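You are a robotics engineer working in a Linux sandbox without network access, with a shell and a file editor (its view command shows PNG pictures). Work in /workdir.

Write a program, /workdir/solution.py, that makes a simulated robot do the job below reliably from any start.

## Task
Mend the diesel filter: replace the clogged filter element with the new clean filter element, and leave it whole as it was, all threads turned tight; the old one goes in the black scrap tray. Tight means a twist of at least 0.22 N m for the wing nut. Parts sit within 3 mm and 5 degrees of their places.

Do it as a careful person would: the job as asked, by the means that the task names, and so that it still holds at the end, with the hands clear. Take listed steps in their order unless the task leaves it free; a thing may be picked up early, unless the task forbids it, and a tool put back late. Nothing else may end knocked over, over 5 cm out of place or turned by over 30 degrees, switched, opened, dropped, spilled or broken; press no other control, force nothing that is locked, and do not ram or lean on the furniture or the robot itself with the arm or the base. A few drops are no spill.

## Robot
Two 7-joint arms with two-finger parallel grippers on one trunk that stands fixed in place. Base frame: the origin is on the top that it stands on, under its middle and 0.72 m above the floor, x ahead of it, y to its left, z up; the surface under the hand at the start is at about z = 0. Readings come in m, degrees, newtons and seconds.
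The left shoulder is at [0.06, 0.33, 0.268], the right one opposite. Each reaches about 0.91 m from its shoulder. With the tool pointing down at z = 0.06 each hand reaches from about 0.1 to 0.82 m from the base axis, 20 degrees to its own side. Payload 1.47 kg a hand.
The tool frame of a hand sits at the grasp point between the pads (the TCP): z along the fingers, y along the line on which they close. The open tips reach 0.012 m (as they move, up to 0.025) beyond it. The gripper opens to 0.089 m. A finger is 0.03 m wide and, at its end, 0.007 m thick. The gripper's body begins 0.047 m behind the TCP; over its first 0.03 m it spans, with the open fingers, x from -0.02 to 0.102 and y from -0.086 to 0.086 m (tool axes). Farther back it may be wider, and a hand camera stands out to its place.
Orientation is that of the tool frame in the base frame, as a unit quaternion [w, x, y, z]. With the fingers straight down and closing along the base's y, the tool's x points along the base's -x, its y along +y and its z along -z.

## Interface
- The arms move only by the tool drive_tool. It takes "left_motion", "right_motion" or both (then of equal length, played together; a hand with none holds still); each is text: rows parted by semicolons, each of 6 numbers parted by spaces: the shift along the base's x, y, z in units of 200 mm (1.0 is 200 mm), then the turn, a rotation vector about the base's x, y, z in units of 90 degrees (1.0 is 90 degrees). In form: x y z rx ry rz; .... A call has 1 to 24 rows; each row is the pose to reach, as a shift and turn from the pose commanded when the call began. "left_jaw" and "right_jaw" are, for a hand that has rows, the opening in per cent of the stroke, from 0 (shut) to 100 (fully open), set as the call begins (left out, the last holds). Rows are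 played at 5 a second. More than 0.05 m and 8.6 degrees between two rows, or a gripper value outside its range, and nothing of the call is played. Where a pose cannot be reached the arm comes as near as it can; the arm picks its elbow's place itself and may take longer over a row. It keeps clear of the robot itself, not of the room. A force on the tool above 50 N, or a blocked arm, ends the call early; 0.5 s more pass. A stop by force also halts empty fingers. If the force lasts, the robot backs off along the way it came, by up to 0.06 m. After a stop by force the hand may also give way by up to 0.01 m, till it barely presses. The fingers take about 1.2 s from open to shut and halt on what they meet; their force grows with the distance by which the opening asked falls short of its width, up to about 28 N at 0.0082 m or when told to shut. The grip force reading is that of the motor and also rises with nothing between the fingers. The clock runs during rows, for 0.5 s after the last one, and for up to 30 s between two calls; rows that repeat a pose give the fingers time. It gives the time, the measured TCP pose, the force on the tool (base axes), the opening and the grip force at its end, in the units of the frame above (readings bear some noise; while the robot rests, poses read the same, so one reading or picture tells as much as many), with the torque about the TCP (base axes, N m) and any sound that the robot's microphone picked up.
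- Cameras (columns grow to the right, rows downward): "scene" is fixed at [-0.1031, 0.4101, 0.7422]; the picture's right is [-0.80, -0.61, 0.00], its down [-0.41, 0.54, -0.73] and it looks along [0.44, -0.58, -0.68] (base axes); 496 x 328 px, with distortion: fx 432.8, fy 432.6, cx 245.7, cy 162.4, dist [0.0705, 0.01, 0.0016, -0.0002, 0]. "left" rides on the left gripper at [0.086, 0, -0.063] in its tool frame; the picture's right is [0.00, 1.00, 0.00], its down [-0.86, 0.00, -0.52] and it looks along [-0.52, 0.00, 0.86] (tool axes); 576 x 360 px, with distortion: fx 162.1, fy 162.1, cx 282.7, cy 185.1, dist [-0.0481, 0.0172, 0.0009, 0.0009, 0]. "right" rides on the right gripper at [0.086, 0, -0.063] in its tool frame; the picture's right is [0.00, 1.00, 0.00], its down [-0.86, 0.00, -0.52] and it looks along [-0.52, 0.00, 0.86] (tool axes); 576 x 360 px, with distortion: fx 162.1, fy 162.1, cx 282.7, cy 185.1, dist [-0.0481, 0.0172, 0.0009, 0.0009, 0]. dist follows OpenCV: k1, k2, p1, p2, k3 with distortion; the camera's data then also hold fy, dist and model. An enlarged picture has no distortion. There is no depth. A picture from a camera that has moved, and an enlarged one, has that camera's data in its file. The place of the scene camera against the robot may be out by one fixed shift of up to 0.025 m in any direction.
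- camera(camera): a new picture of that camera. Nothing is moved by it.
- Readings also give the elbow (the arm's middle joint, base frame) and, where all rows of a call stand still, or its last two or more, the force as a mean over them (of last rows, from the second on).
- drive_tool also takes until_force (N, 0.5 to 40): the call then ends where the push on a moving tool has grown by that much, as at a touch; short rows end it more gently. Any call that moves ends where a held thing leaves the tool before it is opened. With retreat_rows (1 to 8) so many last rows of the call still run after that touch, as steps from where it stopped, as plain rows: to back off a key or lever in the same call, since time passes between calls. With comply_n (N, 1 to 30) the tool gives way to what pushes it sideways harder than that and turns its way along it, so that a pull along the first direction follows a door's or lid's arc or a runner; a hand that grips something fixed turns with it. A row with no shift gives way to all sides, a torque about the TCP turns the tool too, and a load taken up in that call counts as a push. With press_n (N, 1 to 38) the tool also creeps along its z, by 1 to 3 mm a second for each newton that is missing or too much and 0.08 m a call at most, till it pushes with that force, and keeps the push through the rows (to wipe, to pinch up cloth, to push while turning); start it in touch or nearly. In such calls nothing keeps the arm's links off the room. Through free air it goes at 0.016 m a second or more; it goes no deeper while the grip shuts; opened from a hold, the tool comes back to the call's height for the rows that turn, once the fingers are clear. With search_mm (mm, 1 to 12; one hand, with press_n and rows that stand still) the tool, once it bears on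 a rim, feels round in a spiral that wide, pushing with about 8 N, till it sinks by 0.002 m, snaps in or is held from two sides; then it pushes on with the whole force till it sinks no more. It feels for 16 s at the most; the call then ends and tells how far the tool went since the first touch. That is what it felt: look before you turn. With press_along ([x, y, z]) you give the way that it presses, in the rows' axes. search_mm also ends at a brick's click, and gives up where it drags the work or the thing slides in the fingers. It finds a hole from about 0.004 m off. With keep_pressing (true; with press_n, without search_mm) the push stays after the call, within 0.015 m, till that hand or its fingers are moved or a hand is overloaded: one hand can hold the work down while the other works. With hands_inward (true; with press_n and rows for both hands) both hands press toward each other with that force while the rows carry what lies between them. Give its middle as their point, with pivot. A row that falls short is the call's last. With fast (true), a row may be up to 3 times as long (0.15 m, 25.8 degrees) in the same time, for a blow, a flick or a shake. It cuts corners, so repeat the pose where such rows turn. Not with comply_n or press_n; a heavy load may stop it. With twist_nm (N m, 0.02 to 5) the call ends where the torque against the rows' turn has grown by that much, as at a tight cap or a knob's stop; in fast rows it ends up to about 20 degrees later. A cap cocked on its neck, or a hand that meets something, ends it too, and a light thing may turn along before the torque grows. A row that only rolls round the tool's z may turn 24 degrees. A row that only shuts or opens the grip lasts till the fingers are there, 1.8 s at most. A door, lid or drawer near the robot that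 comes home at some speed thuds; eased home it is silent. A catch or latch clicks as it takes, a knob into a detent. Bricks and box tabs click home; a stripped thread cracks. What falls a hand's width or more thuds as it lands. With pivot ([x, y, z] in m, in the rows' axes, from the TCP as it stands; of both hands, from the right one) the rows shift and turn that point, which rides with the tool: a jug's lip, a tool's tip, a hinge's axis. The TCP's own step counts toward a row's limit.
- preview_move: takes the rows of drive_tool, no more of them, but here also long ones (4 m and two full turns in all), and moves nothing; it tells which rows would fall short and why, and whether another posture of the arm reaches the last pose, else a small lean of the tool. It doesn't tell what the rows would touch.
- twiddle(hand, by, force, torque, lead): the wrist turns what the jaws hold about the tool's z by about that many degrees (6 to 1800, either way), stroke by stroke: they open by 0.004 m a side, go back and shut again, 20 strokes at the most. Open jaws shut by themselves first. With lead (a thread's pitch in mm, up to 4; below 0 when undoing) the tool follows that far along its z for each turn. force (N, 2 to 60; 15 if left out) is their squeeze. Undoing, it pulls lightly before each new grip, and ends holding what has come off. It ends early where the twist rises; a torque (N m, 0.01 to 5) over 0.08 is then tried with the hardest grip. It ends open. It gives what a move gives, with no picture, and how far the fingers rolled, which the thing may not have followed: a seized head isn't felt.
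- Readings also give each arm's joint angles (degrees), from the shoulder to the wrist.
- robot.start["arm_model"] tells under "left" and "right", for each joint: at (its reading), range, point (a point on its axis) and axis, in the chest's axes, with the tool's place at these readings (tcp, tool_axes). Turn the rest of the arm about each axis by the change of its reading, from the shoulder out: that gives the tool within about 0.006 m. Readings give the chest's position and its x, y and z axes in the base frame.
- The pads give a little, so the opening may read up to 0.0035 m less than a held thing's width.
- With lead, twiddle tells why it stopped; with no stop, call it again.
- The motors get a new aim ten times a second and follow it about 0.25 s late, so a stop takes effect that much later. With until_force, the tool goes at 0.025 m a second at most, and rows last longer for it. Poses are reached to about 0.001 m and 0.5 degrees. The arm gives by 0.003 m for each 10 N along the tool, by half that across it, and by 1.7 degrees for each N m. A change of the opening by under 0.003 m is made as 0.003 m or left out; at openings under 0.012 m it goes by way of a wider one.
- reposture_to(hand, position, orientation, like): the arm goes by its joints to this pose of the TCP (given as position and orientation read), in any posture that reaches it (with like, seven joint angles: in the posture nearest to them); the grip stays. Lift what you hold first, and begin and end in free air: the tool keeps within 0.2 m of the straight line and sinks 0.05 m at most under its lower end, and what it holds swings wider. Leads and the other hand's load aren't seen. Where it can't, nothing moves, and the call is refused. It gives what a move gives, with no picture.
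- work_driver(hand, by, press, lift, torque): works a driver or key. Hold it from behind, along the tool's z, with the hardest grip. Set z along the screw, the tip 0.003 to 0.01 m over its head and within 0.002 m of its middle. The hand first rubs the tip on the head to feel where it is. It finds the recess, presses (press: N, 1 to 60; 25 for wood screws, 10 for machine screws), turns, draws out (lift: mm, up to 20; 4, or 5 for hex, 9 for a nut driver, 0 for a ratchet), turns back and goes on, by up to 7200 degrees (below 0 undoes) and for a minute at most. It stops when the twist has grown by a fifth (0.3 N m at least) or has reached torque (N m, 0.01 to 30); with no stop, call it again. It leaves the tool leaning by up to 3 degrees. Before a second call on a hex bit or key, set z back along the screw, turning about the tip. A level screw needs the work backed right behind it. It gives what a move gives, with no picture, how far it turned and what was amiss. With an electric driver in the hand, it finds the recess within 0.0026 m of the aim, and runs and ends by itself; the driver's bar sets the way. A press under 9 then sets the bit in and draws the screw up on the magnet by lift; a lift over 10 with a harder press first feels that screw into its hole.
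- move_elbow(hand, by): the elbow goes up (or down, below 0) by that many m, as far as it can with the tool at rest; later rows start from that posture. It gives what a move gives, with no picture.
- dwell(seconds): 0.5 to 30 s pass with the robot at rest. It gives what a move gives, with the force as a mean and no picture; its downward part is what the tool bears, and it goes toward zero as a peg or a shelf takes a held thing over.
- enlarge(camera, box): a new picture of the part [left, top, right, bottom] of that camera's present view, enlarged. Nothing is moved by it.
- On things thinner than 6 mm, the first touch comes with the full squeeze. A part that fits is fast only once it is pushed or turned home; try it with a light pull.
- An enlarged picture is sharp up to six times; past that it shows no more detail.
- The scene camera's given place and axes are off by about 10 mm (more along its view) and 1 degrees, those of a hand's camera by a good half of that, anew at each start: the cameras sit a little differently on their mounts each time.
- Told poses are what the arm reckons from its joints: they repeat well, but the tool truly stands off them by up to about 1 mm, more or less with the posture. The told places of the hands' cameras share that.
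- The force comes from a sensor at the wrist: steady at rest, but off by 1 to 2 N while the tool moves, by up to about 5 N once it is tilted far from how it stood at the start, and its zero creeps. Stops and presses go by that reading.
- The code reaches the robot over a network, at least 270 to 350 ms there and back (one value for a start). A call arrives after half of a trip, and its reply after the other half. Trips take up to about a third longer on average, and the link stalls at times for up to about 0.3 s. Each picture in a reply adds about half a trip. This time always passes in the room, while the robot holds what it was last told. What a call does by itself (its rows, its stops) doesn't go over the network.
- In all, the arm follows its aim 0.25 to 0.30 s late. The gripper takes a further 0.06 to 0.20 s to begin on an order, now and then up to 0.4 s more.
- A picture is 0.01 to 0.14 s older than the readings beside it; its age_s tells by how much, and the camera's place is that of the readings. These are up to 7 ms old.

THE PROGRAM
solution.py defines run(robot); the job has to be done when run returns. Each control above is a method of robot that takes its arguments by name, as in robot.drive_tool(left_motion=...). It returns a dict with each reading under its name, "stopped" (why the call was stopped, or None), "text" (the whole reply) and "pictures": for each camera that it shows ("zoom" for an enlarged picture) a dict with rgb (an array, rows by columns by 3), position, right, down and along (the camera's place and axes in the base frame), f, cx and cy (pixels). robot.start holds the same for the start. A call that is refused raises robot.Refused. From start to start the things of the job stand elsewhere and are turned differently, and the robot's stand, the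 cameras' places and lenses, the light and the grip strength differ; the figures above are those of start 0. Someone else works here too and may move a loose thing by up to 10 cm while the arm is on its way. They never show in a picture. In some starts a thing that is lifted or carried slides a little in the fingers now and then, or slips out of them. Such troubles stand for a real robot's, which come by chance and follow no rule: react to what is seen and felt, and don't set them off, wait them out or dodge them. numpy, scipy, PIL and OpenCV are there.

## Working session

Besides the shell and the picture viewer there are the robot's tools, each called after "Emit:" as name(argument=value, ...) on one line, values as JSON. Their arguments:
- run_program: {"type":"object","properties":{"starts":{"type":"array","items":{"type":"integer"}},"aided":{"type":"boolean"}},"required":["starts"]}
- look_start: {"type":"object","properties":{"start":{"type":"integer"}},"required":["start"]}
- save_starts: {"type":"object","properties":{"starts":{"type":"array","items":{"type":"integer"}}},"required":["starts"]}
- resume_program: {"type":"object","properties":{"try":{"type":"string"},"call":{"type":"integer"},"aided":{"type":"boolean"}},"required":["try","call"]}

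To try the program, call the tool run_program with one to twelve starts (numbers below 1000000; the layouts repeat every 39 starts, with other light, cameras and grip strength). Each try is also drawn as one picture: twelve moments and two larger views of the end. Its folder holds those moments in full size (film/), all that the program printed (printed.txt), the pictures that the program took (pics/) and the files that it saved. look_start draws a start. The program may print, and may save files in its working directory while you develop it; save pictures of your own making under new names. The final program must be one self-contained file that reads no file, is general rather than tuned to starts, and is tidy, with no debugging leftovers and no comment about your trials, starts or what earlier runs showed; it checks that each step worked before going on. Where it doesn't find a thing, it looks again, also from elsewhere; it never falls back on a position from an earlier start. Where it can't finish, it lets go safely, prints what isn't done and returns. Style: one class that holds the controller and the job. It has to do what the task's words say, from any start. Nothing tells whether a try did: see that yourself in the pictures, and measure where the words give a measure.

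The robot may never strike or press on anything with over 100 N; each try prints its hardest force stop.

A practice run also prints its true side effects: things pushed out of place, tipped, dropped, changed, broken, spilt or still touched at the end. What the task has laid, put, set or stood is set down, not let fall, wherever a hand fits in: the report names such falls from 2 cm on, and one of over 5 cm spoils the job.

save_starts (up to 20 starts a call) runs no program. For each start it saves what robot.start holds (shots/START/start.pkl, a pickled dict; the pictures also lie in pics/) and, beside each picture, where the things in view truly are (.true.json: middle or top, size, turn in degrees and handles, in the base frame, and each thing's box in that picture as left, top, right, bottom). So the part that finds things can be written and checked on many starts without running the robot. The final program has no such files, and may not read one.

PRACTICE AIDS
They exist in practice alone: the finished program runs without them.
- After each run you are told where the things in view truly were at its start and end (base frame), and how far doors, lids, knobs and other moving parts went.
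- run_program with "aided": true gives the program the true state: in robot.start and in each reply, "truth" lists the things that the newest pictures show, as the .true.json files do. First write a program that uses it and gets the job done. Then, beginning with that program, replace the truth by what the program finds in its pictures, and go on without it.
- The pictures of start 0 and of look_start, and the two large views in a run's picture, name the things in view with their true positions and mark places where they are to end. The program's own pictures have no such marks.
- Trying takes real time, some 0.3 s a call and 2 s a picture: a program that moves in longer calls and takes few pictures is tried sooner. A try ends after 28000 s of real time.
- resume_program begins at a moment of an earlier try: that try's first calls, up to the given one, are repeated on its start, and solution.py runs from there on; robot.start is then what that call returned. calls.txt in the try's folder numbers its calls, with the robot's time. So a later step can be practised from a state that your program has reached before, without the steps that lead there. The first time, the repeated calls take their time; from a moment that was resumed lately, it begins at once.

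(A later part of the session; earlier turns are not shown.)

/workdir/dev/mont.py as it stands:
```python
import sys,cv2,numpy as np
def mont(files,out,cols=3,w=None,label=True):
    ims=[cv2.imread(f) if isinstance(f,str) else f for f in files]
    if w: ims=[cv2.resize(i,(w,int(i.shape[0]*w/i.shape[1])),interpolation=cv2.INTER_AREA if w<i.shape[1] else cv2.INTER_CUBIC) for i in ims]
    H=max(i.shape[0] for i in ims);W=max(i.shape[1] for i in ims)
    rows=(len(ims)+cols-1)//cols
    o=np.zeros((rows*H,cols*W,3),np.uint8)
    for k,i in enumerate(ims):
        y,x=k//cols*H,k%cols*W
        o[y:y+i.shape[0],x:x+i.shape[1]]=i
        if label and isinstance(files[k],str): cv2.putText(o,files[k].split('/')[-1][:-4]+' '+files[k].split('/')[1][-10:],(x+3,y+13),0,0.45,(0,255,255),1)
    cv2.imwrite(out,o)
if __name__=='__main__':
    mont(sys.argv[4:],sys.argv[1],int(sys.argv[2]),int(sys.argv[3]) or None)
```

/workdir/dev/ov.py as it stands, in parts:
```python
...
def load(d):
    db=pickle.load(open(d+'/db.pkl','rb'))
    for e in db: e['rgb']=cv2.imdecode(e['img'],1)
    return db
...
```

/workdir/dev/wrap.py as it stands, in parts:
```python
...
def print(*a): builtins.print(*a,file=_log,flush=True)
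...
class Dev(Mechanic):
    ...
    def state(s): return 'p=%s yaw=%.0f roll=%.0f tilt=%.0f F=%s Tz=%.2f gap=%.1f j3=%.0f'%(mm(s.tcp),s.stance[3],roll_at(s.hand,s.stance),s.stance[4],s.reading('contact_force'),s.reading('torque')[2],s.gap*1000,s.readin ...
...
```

```bash
cd /workdir && for s in 29 11; do echo == $s; grep -v easiest runs/024_start$s/log.txt | awk '/LIES/{f=1} f' | cut -c1-190 | head -70; done
```

```text
== 29
 476 #256 LIES old ([0.36, -0.076, 0.026], 90, -166.0, '[138.6 -131.9 26.0]')
 476 #256 take_off old
 479 #259    fit[44] old NO s=0.16 c=0.10 [221.4 55.9 21.7] y73 t0 err=[-138.6 131.9 33.2] tilt=90
 479 #259    fit[44] old NO s=0.22 c=0.10 [217.9 59.3 23.4] y72 t2 err=[-142.7 136.3 34.8] tilt=90
 486 #262  recognise old
 486 #263     fit[46] old NO s=0.18 c=0.92 [370.8 -85.6 0.0] y-0 t0 err=[10.8 -9.6 11.5] tilt=90
 486 #263     fit[46] old ok s=0.62 c=0.95 [370.7 -112.6 27.0] y-166 t90 err=[1.4 -0.2 1.0] tilt=90
 486 #263  choose old {'right': (35, 35), 'left': (35, 34)}
 486 #263  use right
 486 #263  fetch old
 486 #263   pick_up nut
 493 #266      fit[47] nut ok s=0.59 c=0.49 [393.4 -61.4 0.0] y85 t0 err=[0.4 -0.4 -0.5] tilt=0
 493 #266      fit[47] nut NO s=0.26 c=0.60 [365.0 -40.8 9.0] y32 t90 err=[-21.8 10.4 -3.0] tilt=0
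 493 #266      fit[47] nut NO s=0.22 c=0.50 [394.2 -60.0 14.1] y-45 t123 err=[-5.6 -5.8 -4.2] tilt=0
 501 #270      fit[48] nut ok s=0.65 c=0.55 [393.6 -61.2 0.0] y85 t0 err=[0.6 -0.2 -0.5] tilt=0
 501 #270      fit[48] nut NO s=0.28 c=0.57 [378.0 -81.2 9.0] y88 t90 err=[-3.5 -20.6 -3.0] tilt=0
 501 #270      fit[48] nut NO s=0.21 c=0.53 [393.6 -58.4 14.1] y-2 t123 err=[0.2 -7.0 -4.2] tilt=0
 508 #272      feel 3 to z 26.5 free p=[393.6 -60.9 27.0] yaw=-94 roll=-47 tilt=0 F=[-0.1  0.2  0.3] Tz=-0.01 gap=42.0 j3=4
 509 #273      shut p=[393.6 -60.8 27.0] yaw=-94 roll=-47 tilt=1 F=[-0.1  0.1  0.4] Tz=-0.02 gap=17.6 j3=4
 509 #274      fit[49] nut ok s=0.55 c=0.53 [393.5 -61.8 -0.0] y98 t0 err=[0.5 -0.8 -0.5] tilt=0
 509 #274      load [-1.3 0.1 27.0]
 512 #275   set_aside
 512 #275    set_down
 523 #279       feel 6 to z 47.1 free p=[381.5 -299.5 47.8] yaw=-164 roll=-10 tilt=0 F=[0.1 0.1 0.1] Tz=-0.01 gap=17.6 j3=-6
 525 #280       feel 2.5 to z 19.1 TOUCH p=[382.0 -299.4 26.9] yaw=-164 roll=-10 tilt=-0 F=[0.2 0.  0.5] Tz=-0.02 gap=17.6 j3=-6
 529 #283       fit[50] nut ok s=0.52 c=0.51 [380.9 -299.6 0.0] y29 t0 err=[-0.1 -0.6 -0.5] tilt=0
 529 #283       fit[50] nut NO s=0.25 c=0.21 [366.3 -308.5 9.0] y-156 t90 err=[-19.4 1.0 -3.0] tilt=0
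 529 #283       fit[50] nut NO s=0.30 c=0.33 [380.1 -299.8 10.0] y-72 t114 err=[-10.9 -4.0 -6.7] tilt=0
 529 #283   pick_up old
 538 #287      fit[51] old NO s=0.10 c=0.14 [378.1 -83.3 0.0] y0 t0 err=[42.1 3.7 11.5] tilt=90
 538 #287      fit[51] old NO s=0.19 c=0.84 [343.6 -123.7 27.0] y-178 t90 err=[6.5 0.8 1.0] tilt=90
 538 #287    FAIL pick_up the clogged element is not where it was p=[361.4 -74.6 88.9] yaw=-75 roll=-64 tilt=-2 F=[0.  0.  0.6] Tz=-0.01 gap=77.6 j3=6
Trying again: the clogged element is not where it was.
 538 #287 back_off
 543 #289 take_off old
 548 #293    fit[52] old NO s=0.15 c=0.11 [221.4 55.9 21.0] y72 t0 err=[-114.6 142.9 32.5] tilt=90
 548 #293    fit[52] old NO s=0.25 c=0.11 [218.1 59.9 27.5] y72 t1 err=[-118.1 147.7 39.0] tilt=90
 554 #296  recognise old
 554 #297     fit[54] old NO s=0.24 c=0.93 [343.1 -97.6 0.0] y-2 t0 err=[7.1 -10.6 11.5] tilt=90
 554 #297     fit[54] old ok s=0.60 c=0.95 [327.0 -51.6 27.0] y14 t90 err=[0.3 -1.0 1.0] tilt=90
 554 #297  choose old {'right': (35, 35), 'left': (35, 34)}
 554 #297  use right
 554 #297  fetch old
 554 #297   pick_up old
 562 #300      fit[55] old NO s=0.12 c=0.68 [329.7 -100.6 0.0] y0 t0 err=[-6.3 -13.6 11.5] tilt=90
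 562 #300      fit[55] old ok s=0.69 c=0.94 [326.6 -51.0 27.0] y14 t90 err=[-0.1 -0.3 1.0] tilt=90
 568 #302      feel 3 to z 34.3 free p=[336.8 -88.4 34.0] yaw=-256 roll=117 tilt=-2 F=[-0.1 -0.1  0.5] Tz=-0.01 gap=78.4 j3=31
 574 #306      shut p=[336.0 -87.9 34.3] yaw=-255 roll=117 tilt=-2 F=[0.1 0.2 0.2] Tz=-0.01 gap=52.0 j3=32
 576 #307  set_in_tray
 583 #310     fit[56] tray ok s=0.43 c=0.91 [210.0 -201.8 0.0] y150 t0 err=[8.0 -0.8 -0.0] tilt=0
 583 #310   set_down
 591 #313      feel 6 to z 58.4 free p=[237.9 -194.1 58.6] yaw=-150 roll=7 tilt=-3 F=[-0.1 -0.1 -0.8] Tz=-0.02 gap=52.0 j3=2
 594 #314      feel 2.5 to z 30.4 TOUCH p=[238.2 -193.9 38.2] yaw=-150 roll=7 tilt=-2 F=[ 0.  -0.2  0.6] Tz=-0.02 gap=52.0 j3=2
 597 #317      fit[57] old NO s=0.19 c=0.96 [253.2 -212.7 4.5] y0 t0 err=[10.2 -13.7 11.0] tilt=90
 597 #317      fit[57] old ok s=0.50 c=0.99 [210.4 -217.7 31.5] y120 t90 err=[-0.2 0.2 0.5] tilt=90
 597 #317 RECOVERED
 597 #317 pick_up old
 603 #321    fit[58] old NO s=0.23 c=0.99 [260.0 -199.9 4.5] y1 t0 err=[17.0 -0.9 11.0] tilt=90
 603 #321    fit[58] old ok s=0.53 c=0.98 [210.5 -217.5 31.5] y120 t90 err=[-0.1 0.4 0.5] tilt=90
 608 #323    feel 3 to z 38.8 TOUCH p=[243.9 -198.3 56.7] yaw=-150 roll=5 tilt=-2 F=[-0.2 -0.6  1. ] Tz=-0.03 gap=78.4 j3=2
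 608 #323  FAIL pick_up the open fingers have met something p=[243.9 -198.3 56.7] yaw=-150 roll=5 tilt=-2 F=[-0.2 -0.6  1. ] Tz=-0.03 gap=78.4 j3=2
Traceback (most recent call last):
  File "solution.py", line 1546, in run
    try: (getattr(d,OPT['main']) if 'main' in OPT else d.mend_filter)()
         ~~~~~~~~~~~~~~~~~~~~~~~~~~~~~~~~~~~~~~~~~~~~~~~~~~~~~~~~~~~~^^
  File "solution.py", line 1527, in test
    s.attempt(s.take_off,'old'); s.say('RECOVERED'); s.pick_up('old'); s.scrapped=False
                                                     ~~~~~~~~~^^^^^^^
  File "solution.py", line 1537, in g
    try: return f(s,*a,**k)
== 11
 388 #199 LIES lid ([0.298, -0.121, 0.036], 93, -94.0, '[85.4 -109.6 36.0]')
 388 #199 put_on lid
 393 #202    fit[36] lid NO s=0.23 c=0.00 [212.6 -11.4 47.3] y107 t0 err=[-85.4 109.6 55.8] tilt=93
 393 #202    fit[36] lid NO s=0.19 c=0.00 [212.6 -10.1 49.0] y104 t1 err=[-85.3 110.5 57.5] tilt=93
 399 #205  recognise lid
 399 #206     fit[38] lid NO s=0.22 c=0.98 [287.9 -119.9 0.0] y4 t0 err=[-10.1 1.1 8.5] tilt=93
 399 #206     fit[38] lid ok s=0.53 c=0.90 [254.5 -120.8 39.5] y89 t93 err=[1.0 -0.2 1.1] tilt=93
 399 #206  choose lid {'right': (35, 35), 'left': (35, 32)}
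 399 #206  use right
 399 #206  fetch lid
 399 #206   pick_up lid
 406 #209      fit[39] lid NO s=0.10 c=0.71 [293.6 -126.1 0.0] y-0 t0 err=[-4.4 -5.1 8.5] tilt=93
 406 #209      fit[39] lid ok s=0.60 c=0.85 [254.3 -120.7 39.5] y89 t93 err=[0.7 -0.1 1.1] tilt=93
 412 #211      feel 3 to z 41.0 free p=[295.7 -121.6 40.8] yaw=-181 roll=42 tilt=-23 F=[-0.1  0.5  0.2] Tz=0.04 gap=88.9 j3=13
 414 #212      shut p=[295.7 -121.0 40.9] yaw=-181 roll=42 tilt=-23 F=[-1.3  0.3  2. ] Tz=0.02 gap=67.5 j3=13
 416 #213  set_aside
 416 #213   set_down
 426 #217      swung p=[436.3 -378.7 233.6] yaw=-188 roll=0 tilt=60 F=[ 0.2  0.5 -2.2] Tz=-0.06 gap=67.5 j3=-34 [  12.6  -42.2  -33.9  163.1 -137.2    8.3  115.4]
 433 #219    KEY the right forearm leant on something, up to 25 N 
 433 #219    STOP stopped in row 16 (right hand): the arm was blocked; the commanded pose is now the measured one
 433 #219    FAIL set_down stopped in row 16 (right hand): the arm was blocked; the commanded pose is now the measured one p=[435.3 -376.5 66.4] yaw=-187 roll=-0 tilt=59 F=[-0.1  0.2 -2.3] T
Trying again: stopped in row 16 (right hand): the arm was blocked; the commanded pose is now the measured one.
 433 #219 back_off
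 434 #220  elbow [  64.   -49.7 -100.2  167.8 -175.3   44.8  119.6]
 437 #221  STOP stopped in row 7 (right hand): the held thing left the tool; the commanded pose is now the measured one
 437 #221  FAIL back_off the part has slipped from the fingers p=[435.5 -376.5 187.5] yaw=-187 roll=-0 tilt=59 F=[-0.2  0.   0.3] Tz=-0.01 gap=0.0 j3=-61
Trying again: the part has slipped from the fingers.
 437 #221 back_off
 441 #223  elbow [   2.5  -31.1  -13.5  162.  -172.2   10.9  165.1]
 447 #225    swung p=[435.4 -375.6 204.8] yaw=-187 roll=-0 tilt=0 F=[0.1 0.2 0. ] Tz=0.00 gap=40.2 j3=-1 [ -5.9 -16.   -0.8 137.4  -0.6  58.6   0.1]
 447 #225 put_on lid
 455 #228  elbow [ 38.1 -26.5  20.7 124.5   9.2  80.7  -4.9]
 456 #230    fit[40] lid NO s=0.24 c=0.00 [212.6 -11.4 47.9] y105 t0 err=[-89.4 586.6 57.4] tilt=94
 456 #230    fit[40] lid NO s=0.19 c=0.00 [213.4 -9.7 50.9] y108 t0 err=[-88.7 588.2 60.4] tilt=94
 463 #233  recognise lid
 463 #234     fit[42] lid NO s=0.13 c=0.74 [302.7 -609.3 0.0] y0 t0 err=[0.7 -11.3 9.5] tilt=94
 463 #234     fit[42] lid ok s=0.49 c=0.91 [261.7 -620.2 39.5] y121 t93 err=[-2.4 0.9 2.1] tilt=94
 463 #234  choose lid {'right': (35, 35), 'left': (35, 32)}
 463 #234  use right
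 463 #234  fetch lid
 463 #234   pick_up lid
 470 #236    elbow [ -7.9 -14.5 -18.6 100.4 -24.4 105.  -60.7]
 473 #237    STOP stopped in row 9 (right hand): the force on the tool passed its limit at 50 N (the readings are from after the stop); the commanded pose is now the me
 473 #237    FAIL pick_up stopped in row 9 (right hand): the force on the tool passed its limit at 50 N (the readings are from after the stop); the commanded pose is now the measured one p=[
Trying again: stopped in row 9 (right hand): the force on the tool passed its limit at 50 N (the readings are from after the stop); the commanded pose is now the measured one.
 473 #237 back_off
 476 #239 put_on lid
 476 #239  choose lid {'right': (35, 35), 'left': (35, 32)}
 476 #239  use right
 476 #239  fetch lid
 476 #239   pick_up lid
 478 #240    STOP stopped in row 5 (right hand): the force on the tool passed its limit at 50 N (the readings are from after the stop); the commanded pose is now the me
 478 #240    FAIL pick_up stopped in row 5 (right hand): the force on the tool passed its limit at 50 N (the readings are from after the stop); the commanded pose is now the measured one p=[
Trying again: stopped in row 5 (right hand): the force on the tool passed its limit at 50 N (the readings are from after the stop); the commanded pose is now the measured one.
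 478 #240 back_off
 481 #242 put_on lid
 481 #242  choose lid {'right': (35, 35), 'left': (35, 32)}
 481 #242  use right
 481 #242  fetch lid
 481 #242   pick_up lid
 483 #244      fit[43] lid NO s=0.10 c=0.72 [300.5 -604.6 0.0] y-3 t0 err=[-1.5 -6.6 9.5] tilt=94
 483 #244      fit[43] lid ok s=0.64 c=0.87 [263.7 -621.5 38.2] y121 t93 err=[-0.3 -0.5 0.5] tilt=94
 487 #246      feel 3 to z 39.4 TOUCH p=[313.5 -589.8 72.6] yaw=-147 roll=-78 tilt=-24 F=[0.1 0.2 0.3] Tz=0.00 gap=88.9 j3=-24
 487 #246    FAIL pick_up the open fingers have met something p=[313.5 -589.8 72.6] yaw=-147 roll=-78 tilt=-24 F=[0.1 0.2 0.3] Tz=0.00 gap=88.9 j3=-24
Traceback (most recent call last):
  File "solution.py", line 1546, in run
    try: (getattr(d,OPT['main']) if 'main' in OPT else d.mend_filter)()
         ~~~~~~~~~~~~~~~~~~~~~~~~~~~~~~~~~~~~~~~~~~~~~~~~~~~~~~~~~~~~^^
  File "solution.py", line 1529, in test
    s.attempt(s.get,name); s.say('RECOVERED')
```

```bash
cd /workdir && grep -E "^ 4(63|7[0-9]|8[0-9])" runs/024_start11/log.txt | cut -c1-150 | sed -n 1,24p; grep FAIL runs/024_start11/log.txt | cut -c170-330; python3 -c "
import pickle;d=pickle.load(open('runs/024_start11/state.pkl','rb'));print(d['walls'])"; for s in 16 5 21; do echo == $s; grep -v easiest runs/024_start$s/log.txt | awk '/LIES/{f=1} f' | grep -v " NO " | cut -c1-170 | head -42; done
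```

```text
 463 #233  recognise lid
 463 #234     fit[42] lid NO s=0.13 c=0.74 [302.7 -609.3 0.0] y0 t0 err=[0.7 -11.3 9.5] tilt=94
 463 #234     fit[42] lid ok s=0.49 c=0.91 [261.7 -620.2 39.5] y121 t93 err=[-2.4 0.9 2.1] tilt=94
 463 #234  choose lid {'right': (35, 35), 'left': (35, 32)}
 463 #234    easiest right [297.1 -598.6 41.0] roll -80 tilt -23 merit -23
 463 #234    easiest left [297.1 -598.6 41.0] roll -107 tilt -23 merit -232
 463 #234  use right
 463 #234  fetch lid
 463 #234     easiest right [297.1 -598.6 41.0] roll -80 tilt -23 merit -23
 463 #234     easiest right [297.1 -598.6 41.0] roll -80 tilt -23 merit -23
 463 #234     easiest right [297.1 -598.6 41.0] roll -80 tilt -23 merit -23
 463 #234     easiest right [297.1 -598.6 41.0] roll -80 tilt -23 merit -23
 463 #234   pick_up lid
 463 #234      easiest right [297.1 -598.6 41.0] roll -80 tilt -23 merit -23
 470 #236    elbow [ -7.9 -14.5 -18.6 100.4 -24.4 105.  -60.7]
 473 #237    STOP stopped in row 9 (right hand): the force on the tool passed its limit at 50 N (the readings are from after the stop); the commanded 
 473 #237    FAIL pick_up stopped in row 9 (right hand): the force on the tool passed its limit at 50 N (the readings are from after the stop); the co
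 473 #237 back_off
 476 #239 put_on lid
 476 #239  choose lid {'right': (35, 35), 'left': (35, 32)}
 476 #239    easiest right [297.1 -598.6 41.0] roll -80 tilt -23 merit -23
 476 #239    easiest left [297.1 -598.6 41.0] roll -107 tilt -23 merit -232
 476 #239  use right
 476 #239  fetch lid

 F=[-0.1  0.2 -2.3] Tz=-0.03 gap=67.5 j3=-101

 the measured one p=[315.6 -587.2 183.7] yaw=-149 roll=-77 tilt=-23 F=[-0.3  0.7  0.6] Tz=0.05 gap=88.9 j3=-23
 the measured one p=[315.6 -587.3 106.3] yaw=-149 roll=-77 tilt=-23 F=[-0.2  0.3  0.5] Tz=0.03 gap=88.9 j3=-24

[[ 0.9998477   0.01745241  0.71239792]
 [ 0.01745241 -0.9998477   0.66589602]]
== 16
 128 #83 LIES new ([0.478, -0.136, 0.038], 0, -136.0, '[187.2 118.6 38.0]')
 128 #83 put_on new
 132 #85    swung p=[462.9 -148.2 268.8] yaw=-154 roll=-1 tilt=-0 F=[0.4 0.1 0. ] Tz=0.01 gap=88.3 j3=-0 [ 24.9  -6.6  -0.5 117.4  -0.2  69.3  -1.4]
 141 #91  recognise new
 141 #92     fit[36] new ok s=0.87 c=0.95 [478.6 -136.2 0.0] y-3 t0 err=[0.6 -0.2 -0.5] tilt=0
 141 #92  choose new {'right': (35, 35), 'left': (35, -95)}
 141 #92  use right
 141 #92  fetch new
 141 #92   pick_up new
 150 #95      fit[37] new ok s=0.82 c=0.96 [478.0 -136.1 0.0] y-0 t0 err=[-0.0 -0.1 -0.5] tilt=0
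 156 #97      feel 3 to z 85.5 free p=[478.1 -136.4 84.9] yaw=-40 roll=-115 tilt=-0 F=[ 0.2 -0.1  0.1] Tz=0.00 gap=77.6 j3=-1
 162 #101      shut p=[478.5 -135.9 85.1] yaw=-40 roll=-115 tilt=0 F=[0.3 0.1 0.1] Tz=0.01 gap=53.6 j3=-1
 162 #102      fit[38] new ok s=0.79 c=0.88 [478.5 -136.4 0.0] y-0 t0 err=[0.5 -0.4 -0.5] tilt=0
 162 #102      load [-0.9 -0.3 85.1]
 164 #103  slip_on_stud
 164 #103 RECOVERED
 174 #107 DROP new 1 [329.8 -240.9 0.0] 8.746323779455377
 177 #110 LIES new ([0.467, -0.556, 0.027], 90, 102.0, '[176.2 -301.4 27.0]')
 177 #110 put_on new
 188 #116  elbow [ 11.3 -30.1  19.7 111.    9.7  97.7  29.8]
 188 #117  recognise new
 188 #118     fit[41] new ok s=0.66 c=0.96 [430.1 -565.0 27.0] y102 t90 err=[-0.1 -1.4 0.0] tilt=90
 188 #118  choose new {'right': (35, 35), 'left': (35, -95)}
 188 #118  use right
 188 #118  fetch new
 188 #118   pick_up new
 197 #121      fit[42] new ok s=0.71 c=0.70 [429.7 -563.1 27.0] y102 t90 err=[-0.6 0.5 0.0] tilt=90
 202 #123      feel 3 to z 34.3 free p=[476.7 -553.1 34.3] yaw=-168 roll=-40 tilt=0 F=[-0.2 -0.1  0.1] Tz=-0.02 gap=78.0 j3=-14
 204 #124      shut p=[477.0 -553.1 34.5] yaw=-168 roll=-40 tilt=0 F=[-0.2  0.2  0.2] Tz=0.01 gap=52.4 j3=-14
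 206 #125  set_aside
 206 #125   set_down
 211 #127    KEY heard thud
 211 #127    STOP stopped in row 8 (right hand): the held thing left the tool; the commanded pose is now the measured one
 211 #127    FAIL set_down the part has slipped from the fingers p=[340.7 -339.4 298.8] yaw=-149 roll=-33 tilt=0 F=[-0.1  0.2  0.3] Tz=0.00 gap=9.9 j3=-2
Trying again: the part has slipped from the fingers.
 211 #127 back_off
 214 #129 put_on new
 224 #135  elbow [  8.2 -30.5  21.5 110.9  11.   97.9  28.4]
 224 #136  recognise new
 224 #138     fit[46] new ok s=0.73 c=0.84 [301.9 -360.3 27.0] y120 t90 err=[0.3 0.6 0.0] tilt=90
 224 #138  choose new {'right': (33, 35), 'left': (35, -95)}
 224 #138  use right
== 5
 385 #215 LIES lid ([0.387, 0.039, 0.035], 94, -180.0, '[190.9 177.9 35.0]')
 385 #215 put_on lid
 389 #217    swung p=[388.1 -123.8 284.2] yaw=-150 roll=2 tilt=0 F=[0.  0.2 0.3] Tz=0.01 gap=88.3 j3=2 [ 29.7 -17.6   2.  125.6   0.8  71.9   1.1]
 398 #223  recognise lid
 398 #224     fit[51] lid ok s=0.52 c=0.90 [386.7 81.4 39.5] y1 t93 err=[1.6 -2.0 2.1] tilt=94
 398 #224  choose lid {'right': (35, 35), 'left': (18, -5)}
 398 #224  use right
 398 #224  fetch lid
 398 #224   pick_up lid
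 409 #228      fit[52] lid ok s=0.42 c=0.90 [385.6 83.6 39.5] y0 t93 err=[-0.3 0.2 2.1] tilt=94
 415 #230      feel 3 to z 41.3 free p=[385.8 43.7 41.8] yaw=-90 roll=-41 tilt=0 F=[0.  0.2 0.5] Tz=0.02 gap=88.3 j3=16
 417 #231      shut p=[386.5 43.8 42.5] yaw=-90 roll=-41 tilt=0 F=[0.1 0.  2.7] Tz=0.03 gap=66.8 j3=16
 418 #232  set_aside
 418 #232   set_down
 431 #236      feel 6 to z 62.5 free p=[126.1 131.5 62.6] yaw=-8 roll=-90 tilt=-0 F=[-0.1  0.3 -1.8] Tz=0.01 gap=66.8 j3=32
 433 #237      feel 2.5 to z 34.5 TOUCH p=[126.2 131.9 42.6] yaw=-9 roll=-89 tilt=0 F=[ 0.   0.2 -1.4] Tz=0.00 gap=66.8 j3=31
 437 #240      fit[53] lid ok s=0.49 c=0.90 [86.4 140.2 40.4] y80 t94 err=[0.2 -0.4 1.5] tilt=93
 437 #240  choose lid {'right': (35, 35), 'left': (18, -5)}
 437 #240  use right
 437 #240  fetch lid
 437 #240   pick_up lid
 448 #245    FAIL pick_up the lid is not where it was p=[148.6 129.6 91.6] yaw=-190 roll=89 tilt=-24 F=[-0.2  0.5  0.4] Tz=0.05 gap=87.2 j3=26
Trying again: the lid is not where it was.
 448 #245 back_off
 453 #247 put_on lid
 464 #254  recognise lid
 464 #255     fit[57] lid ok s=0.62 c=0.89 [87.9 140.1 39.5] y80 t93 err=[1.7 -0.4 1.1] tilt=93
 464 #255  choose lid {'right': (35, 35), 'left': (18, -5)}
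 464 #255  use right
 464 #255  fetch lid
 464 #255   pick_up lid
 472 #258    FAIL pick_up the lid is not where it was p=[150.6 130.0 90.9] yaw=-190 roll=88 tilt=-23 F=[-0.5  0.5  0.3] Tz=0.03 gap=88.8 j3=27
Trying again: the lid is not where it was.
 472 #258 back_off
 476 #260 put_on lid
 487 #267  recognise lid
 487 #268     fit[61] lid ok s=0.60 c=0.89 [87.5 140.9 39.5] y80 t93 err=[1.4 0.5 1.1] tilt=93
 487 #268  choose lid {'right': (35, 35), 'left': (18, -5)}
 487 #268  use right
 487 #268  fetch lid
 487 #268   pick_up lid
 495 #271    FAIL pick_up the lid is not where it was p=[150.3 130.2 91.6] yaw=-190 roll=89 tilt=-23 F=[-0.1  0.   0.4] Tz=0.00 gap=88.8 j3=31
== 21
 469 #255 LIES new ([0.322, 0.121, 0.026], 90, 101.0, '[140.7 140.7 26.0]')
 469 #255 put_on new
 478 #261  recognise new
 478 #262     fit[42] new ok s=0.63 c=0.96 [285.5 113.2 27.0] y101 t90 err=[0.3 -0.7 1.0] tilt=90
 478 #262  choose new {'right': (35, 11), 'left': (35, 16)}
 478 #262  use right
 478 #262  fetch new
 478 #262   pick_up lid
 486 #265      fit[43] lid ok s=0.66 c=0.98 [309.7 180.7 0.0] y-0 t0 err=[-0.3 0.7 -0.5] tilt=0
 492 #267      feel 3 to z 99.5 free p=[309.9 180.1 99.2] yaw=-80 roll=-36 tilt=-0 F=[ 0.2 -0.1  0.2] Tz=0.00 gap=54.3 j3=4
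 495 #269      shut p=[309.5 180.5 99.4] yaw=-80 roll=-36 tilt=0 F=[0.4 0.2 0.2] Tz=-0.01 gap=29.3 j3=4
 495 #270      fit[44] lid ok s=0.64 c=0.88 [309.5 180.7 -0.0] y-0 t0 err=[0.5 0.7 -0.5] tilt=0
 495 #270      load [-0.1 0.3 99.4]
 497 #271   set_aside
 497 #271    set_down
 506 #274     elbow [-45.6 -51.6  -6.7 147.6  -5.3  83.7  -3.6]
 512 #276       feel 6 to z 119.5 free p=[190.6 -520.0 119.8] yaw=-226 roll=-10 tilt=0 F=[ 0.1  0.  -2.1] Tz=0.00 gap=29.3 j3=-11
 514 #277       feel 2.5 to z 91.5 TOUCH p=[190.9 -519.7 99.4] yaw=-226 roll=-10 tilt=-0 F=[ 0.2 -0.1 -2.4] Tz=0.00 gap=28.9 j3=-11
 518 #280       fit[45] lid ok s=0.65 c=0.84 [190.9 -520.3 0.0] y0 t0 err=[-0.1 -0.3 -0.5] tilt=0
 518 #280   pick_up new
 529 #284    elbow [  4.9  -6.2  59.7 109.1 -12.1  62.4  58.2]
 533 #286    elbow [ 28.1  18.8  37.4 125.9 -49.3  36.5  91.9]
 533 #287      fit[46] new ok s=0.69 c=0.94 [285.2 112.0 25.9] y103 t90 err=[-0.2 0.2 -0.1] tilt=90
 538 #289      feel 3 to z 32.8 free p=[329.6 122.3 32.7] yaw=-167 roll=46 tilt=20 F=[ 0.1 -0.3  0.2] Tz=0.02 gap=77.5 j3=31
 541 #290      shut p=[329.6 122.2 32.9] yaw=-167 roll=46 tilt=20 F=[-0.1 -0.3  0.6] Tz=0.02 gap=52.1 j3=31
 542 #291  set_aside
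 542 #291   set_down
 551 #295      swung p=[283.8 167.2 236.9] yaw=-114 roll=-0 tilt=20 F=[-0.1  0.1 -0.7] Tz=-0.01 gap=52.1 j3=6 [ 59.5   1.3   6.3 120.9   0.   38.1  -0.1]
 558 #297      feel 6 to z 54.0 free p=[283.5 167.2 54.5] yaw=-114 roll=-0 tilt=20 F=[-0.2  0.1 -0.4] Tz=0.00 gap=52.1 j3=2
 560 #298      feel 2.5 to z 26.0 TOUCH p=[283.4 167.1 32.8] yaw=-114 roll=-0 tilt=20 F=[-0.3  0.   0.3] Tz=0.00 gap=52.1 j3=1
 563 #301      fit[47] new ok s=0.63 c=0.95 [265.0 125.0 25.8] y156 t90 err=[0.3 0.2 -0.1] tilt=90
 563 #301  choose new {'right': (35, 11), 'left': (35, 16)}
 563 #301  use right
 563 #301  fetch new
 563 #301   pick_up new
 568 #303      swung p=[274.4 149.2 205.4] yaw=-114 roll=-0 tilt=0 F=[-0.2  0.1 -0.1] Tz=0.00 gap=72.4 j3=4 [ 61.7  11.5   4.5 106.6  -1.   61.8   0.7]
 572 #306    FAIL pick_up the clean element is not where it was p=[293.5 187.7 85.0] yaw=-114 roll=-0 tilt=-20 F=[ 0.  -0.1  0.2] Tz=-0.02 gap=78.5 j3=2
Trying again: the clean element is not where it was.
 572 #306 back_off
 577 #308 put_on new
 588 #315  recognise new
 588 #316     fit[51] new ok s=0.72 c=0.81 [265.3 124.9 27.0] y156 t90 err=[0.4 0.2 1.0] tilt=90
```

```bash
cd /workdir && grep -E "^ (448|472) " runs/024_start5/log.txt | grep fit | cut -c1-150;  grep -E "^ (572) " runs/024_start21/log.txt | grep fit| cut -c1-150; cat dev/ov.py | head -40
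```

```text
 448 #245      fit[54] lid NO s=0.11 c=0.72 [122.4 130.4 0.0] y-0 t0 err=[-7.6 -2.6 8.5] tilt=93
 448 #245      fit[54] lid NO s=0.33 c=0.79 [91.2 141.7 39.5] y75 t93 err=[4.0 -3.1 1.1] tilt=93
 472 #258      fit[58] lid NO s=0.10 c=0.73 [122.2 130.9 0.0] y0 t0 err=[-7.8 -2.1 8.5] tilt=93
 472 #258      fit[58] lid NO s=0.32 c=0.79 [91.1 141.4 39.5] y75 t93 err=[4.0 -3.1 1.1] tilt=93
 572 #306      fit[48] new NO s=0.10 c=0.32 [266.8 161.3 0.0] y3 t0 err=[-13.2 2.3 11.5] tilt=90
 572 #306      fit[48] new NO s=0.30 c=0.37 [295.7 194.4 27.0] y-30 t90 err=[-3.2 3.0 1.0] tilt=90
import sys,pickle,cv2,numpy as np
sys.path.insert(0,'/workdir/dev')
from sol import *
from mont import mont
def load(d):
    db=pickle.load(open(d+'/db.pkl','rb'))
    for e in db: e['rgb']=cv2.imdecode(e['img'],1)
    return db
def view_of(e): return make_view(e,e['pose'][0],e['pose'][1],e['gap'],e['mount'])
def overlay(e,k=2,label=''):
    v=view_of(e); im=cv2.resize(e['rgb'][...,::-1],None,fx=k,fy=k,interpolation=cv2.INTER_CUBIC)
    for i,(name,place,axes,score,ok) in enumerate(e['fits']):
        body=filter_body(e['stack']) if name=='filter' else THINGS[name].body
        _,px,_=seen_edges(v,body,place,axes)
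        for p in px: cv2.circle(im,tuple(np.rint((p+0.5)*k-0.5).astype(int).tolist()),1,[(0,255,255),(255,255,0),(255,0,255)][i%3] if ok else (0,0,255),-1)
    cv2.putText(im,label+' '+e['tag']+' t=%.0f '%e['t']+' '.join('%s %.2f'%(f[0],f[3]) for f in e['fits']),(5,20),0,0.7,(255,255,255),2)
    return im
if __name__=='__main__':
    ims=[]
    for a in sys.argv[1:]:
        d,idx=a.split(':'); db=load('/workdir/runs/'+d)
        ims+=[overlay(db[int(i)],label=i) for i in idx.split(',')]
    mont(ims,'/workdir/dev/m.png',2 if len(ims)<=4 else 3,900 if len(ims)<=4 else 640)
```

```bash
cd /workdir && python3 dev/ov.py 024_start5:54,52 024_start21:48,46
```

```text
(no output)
```

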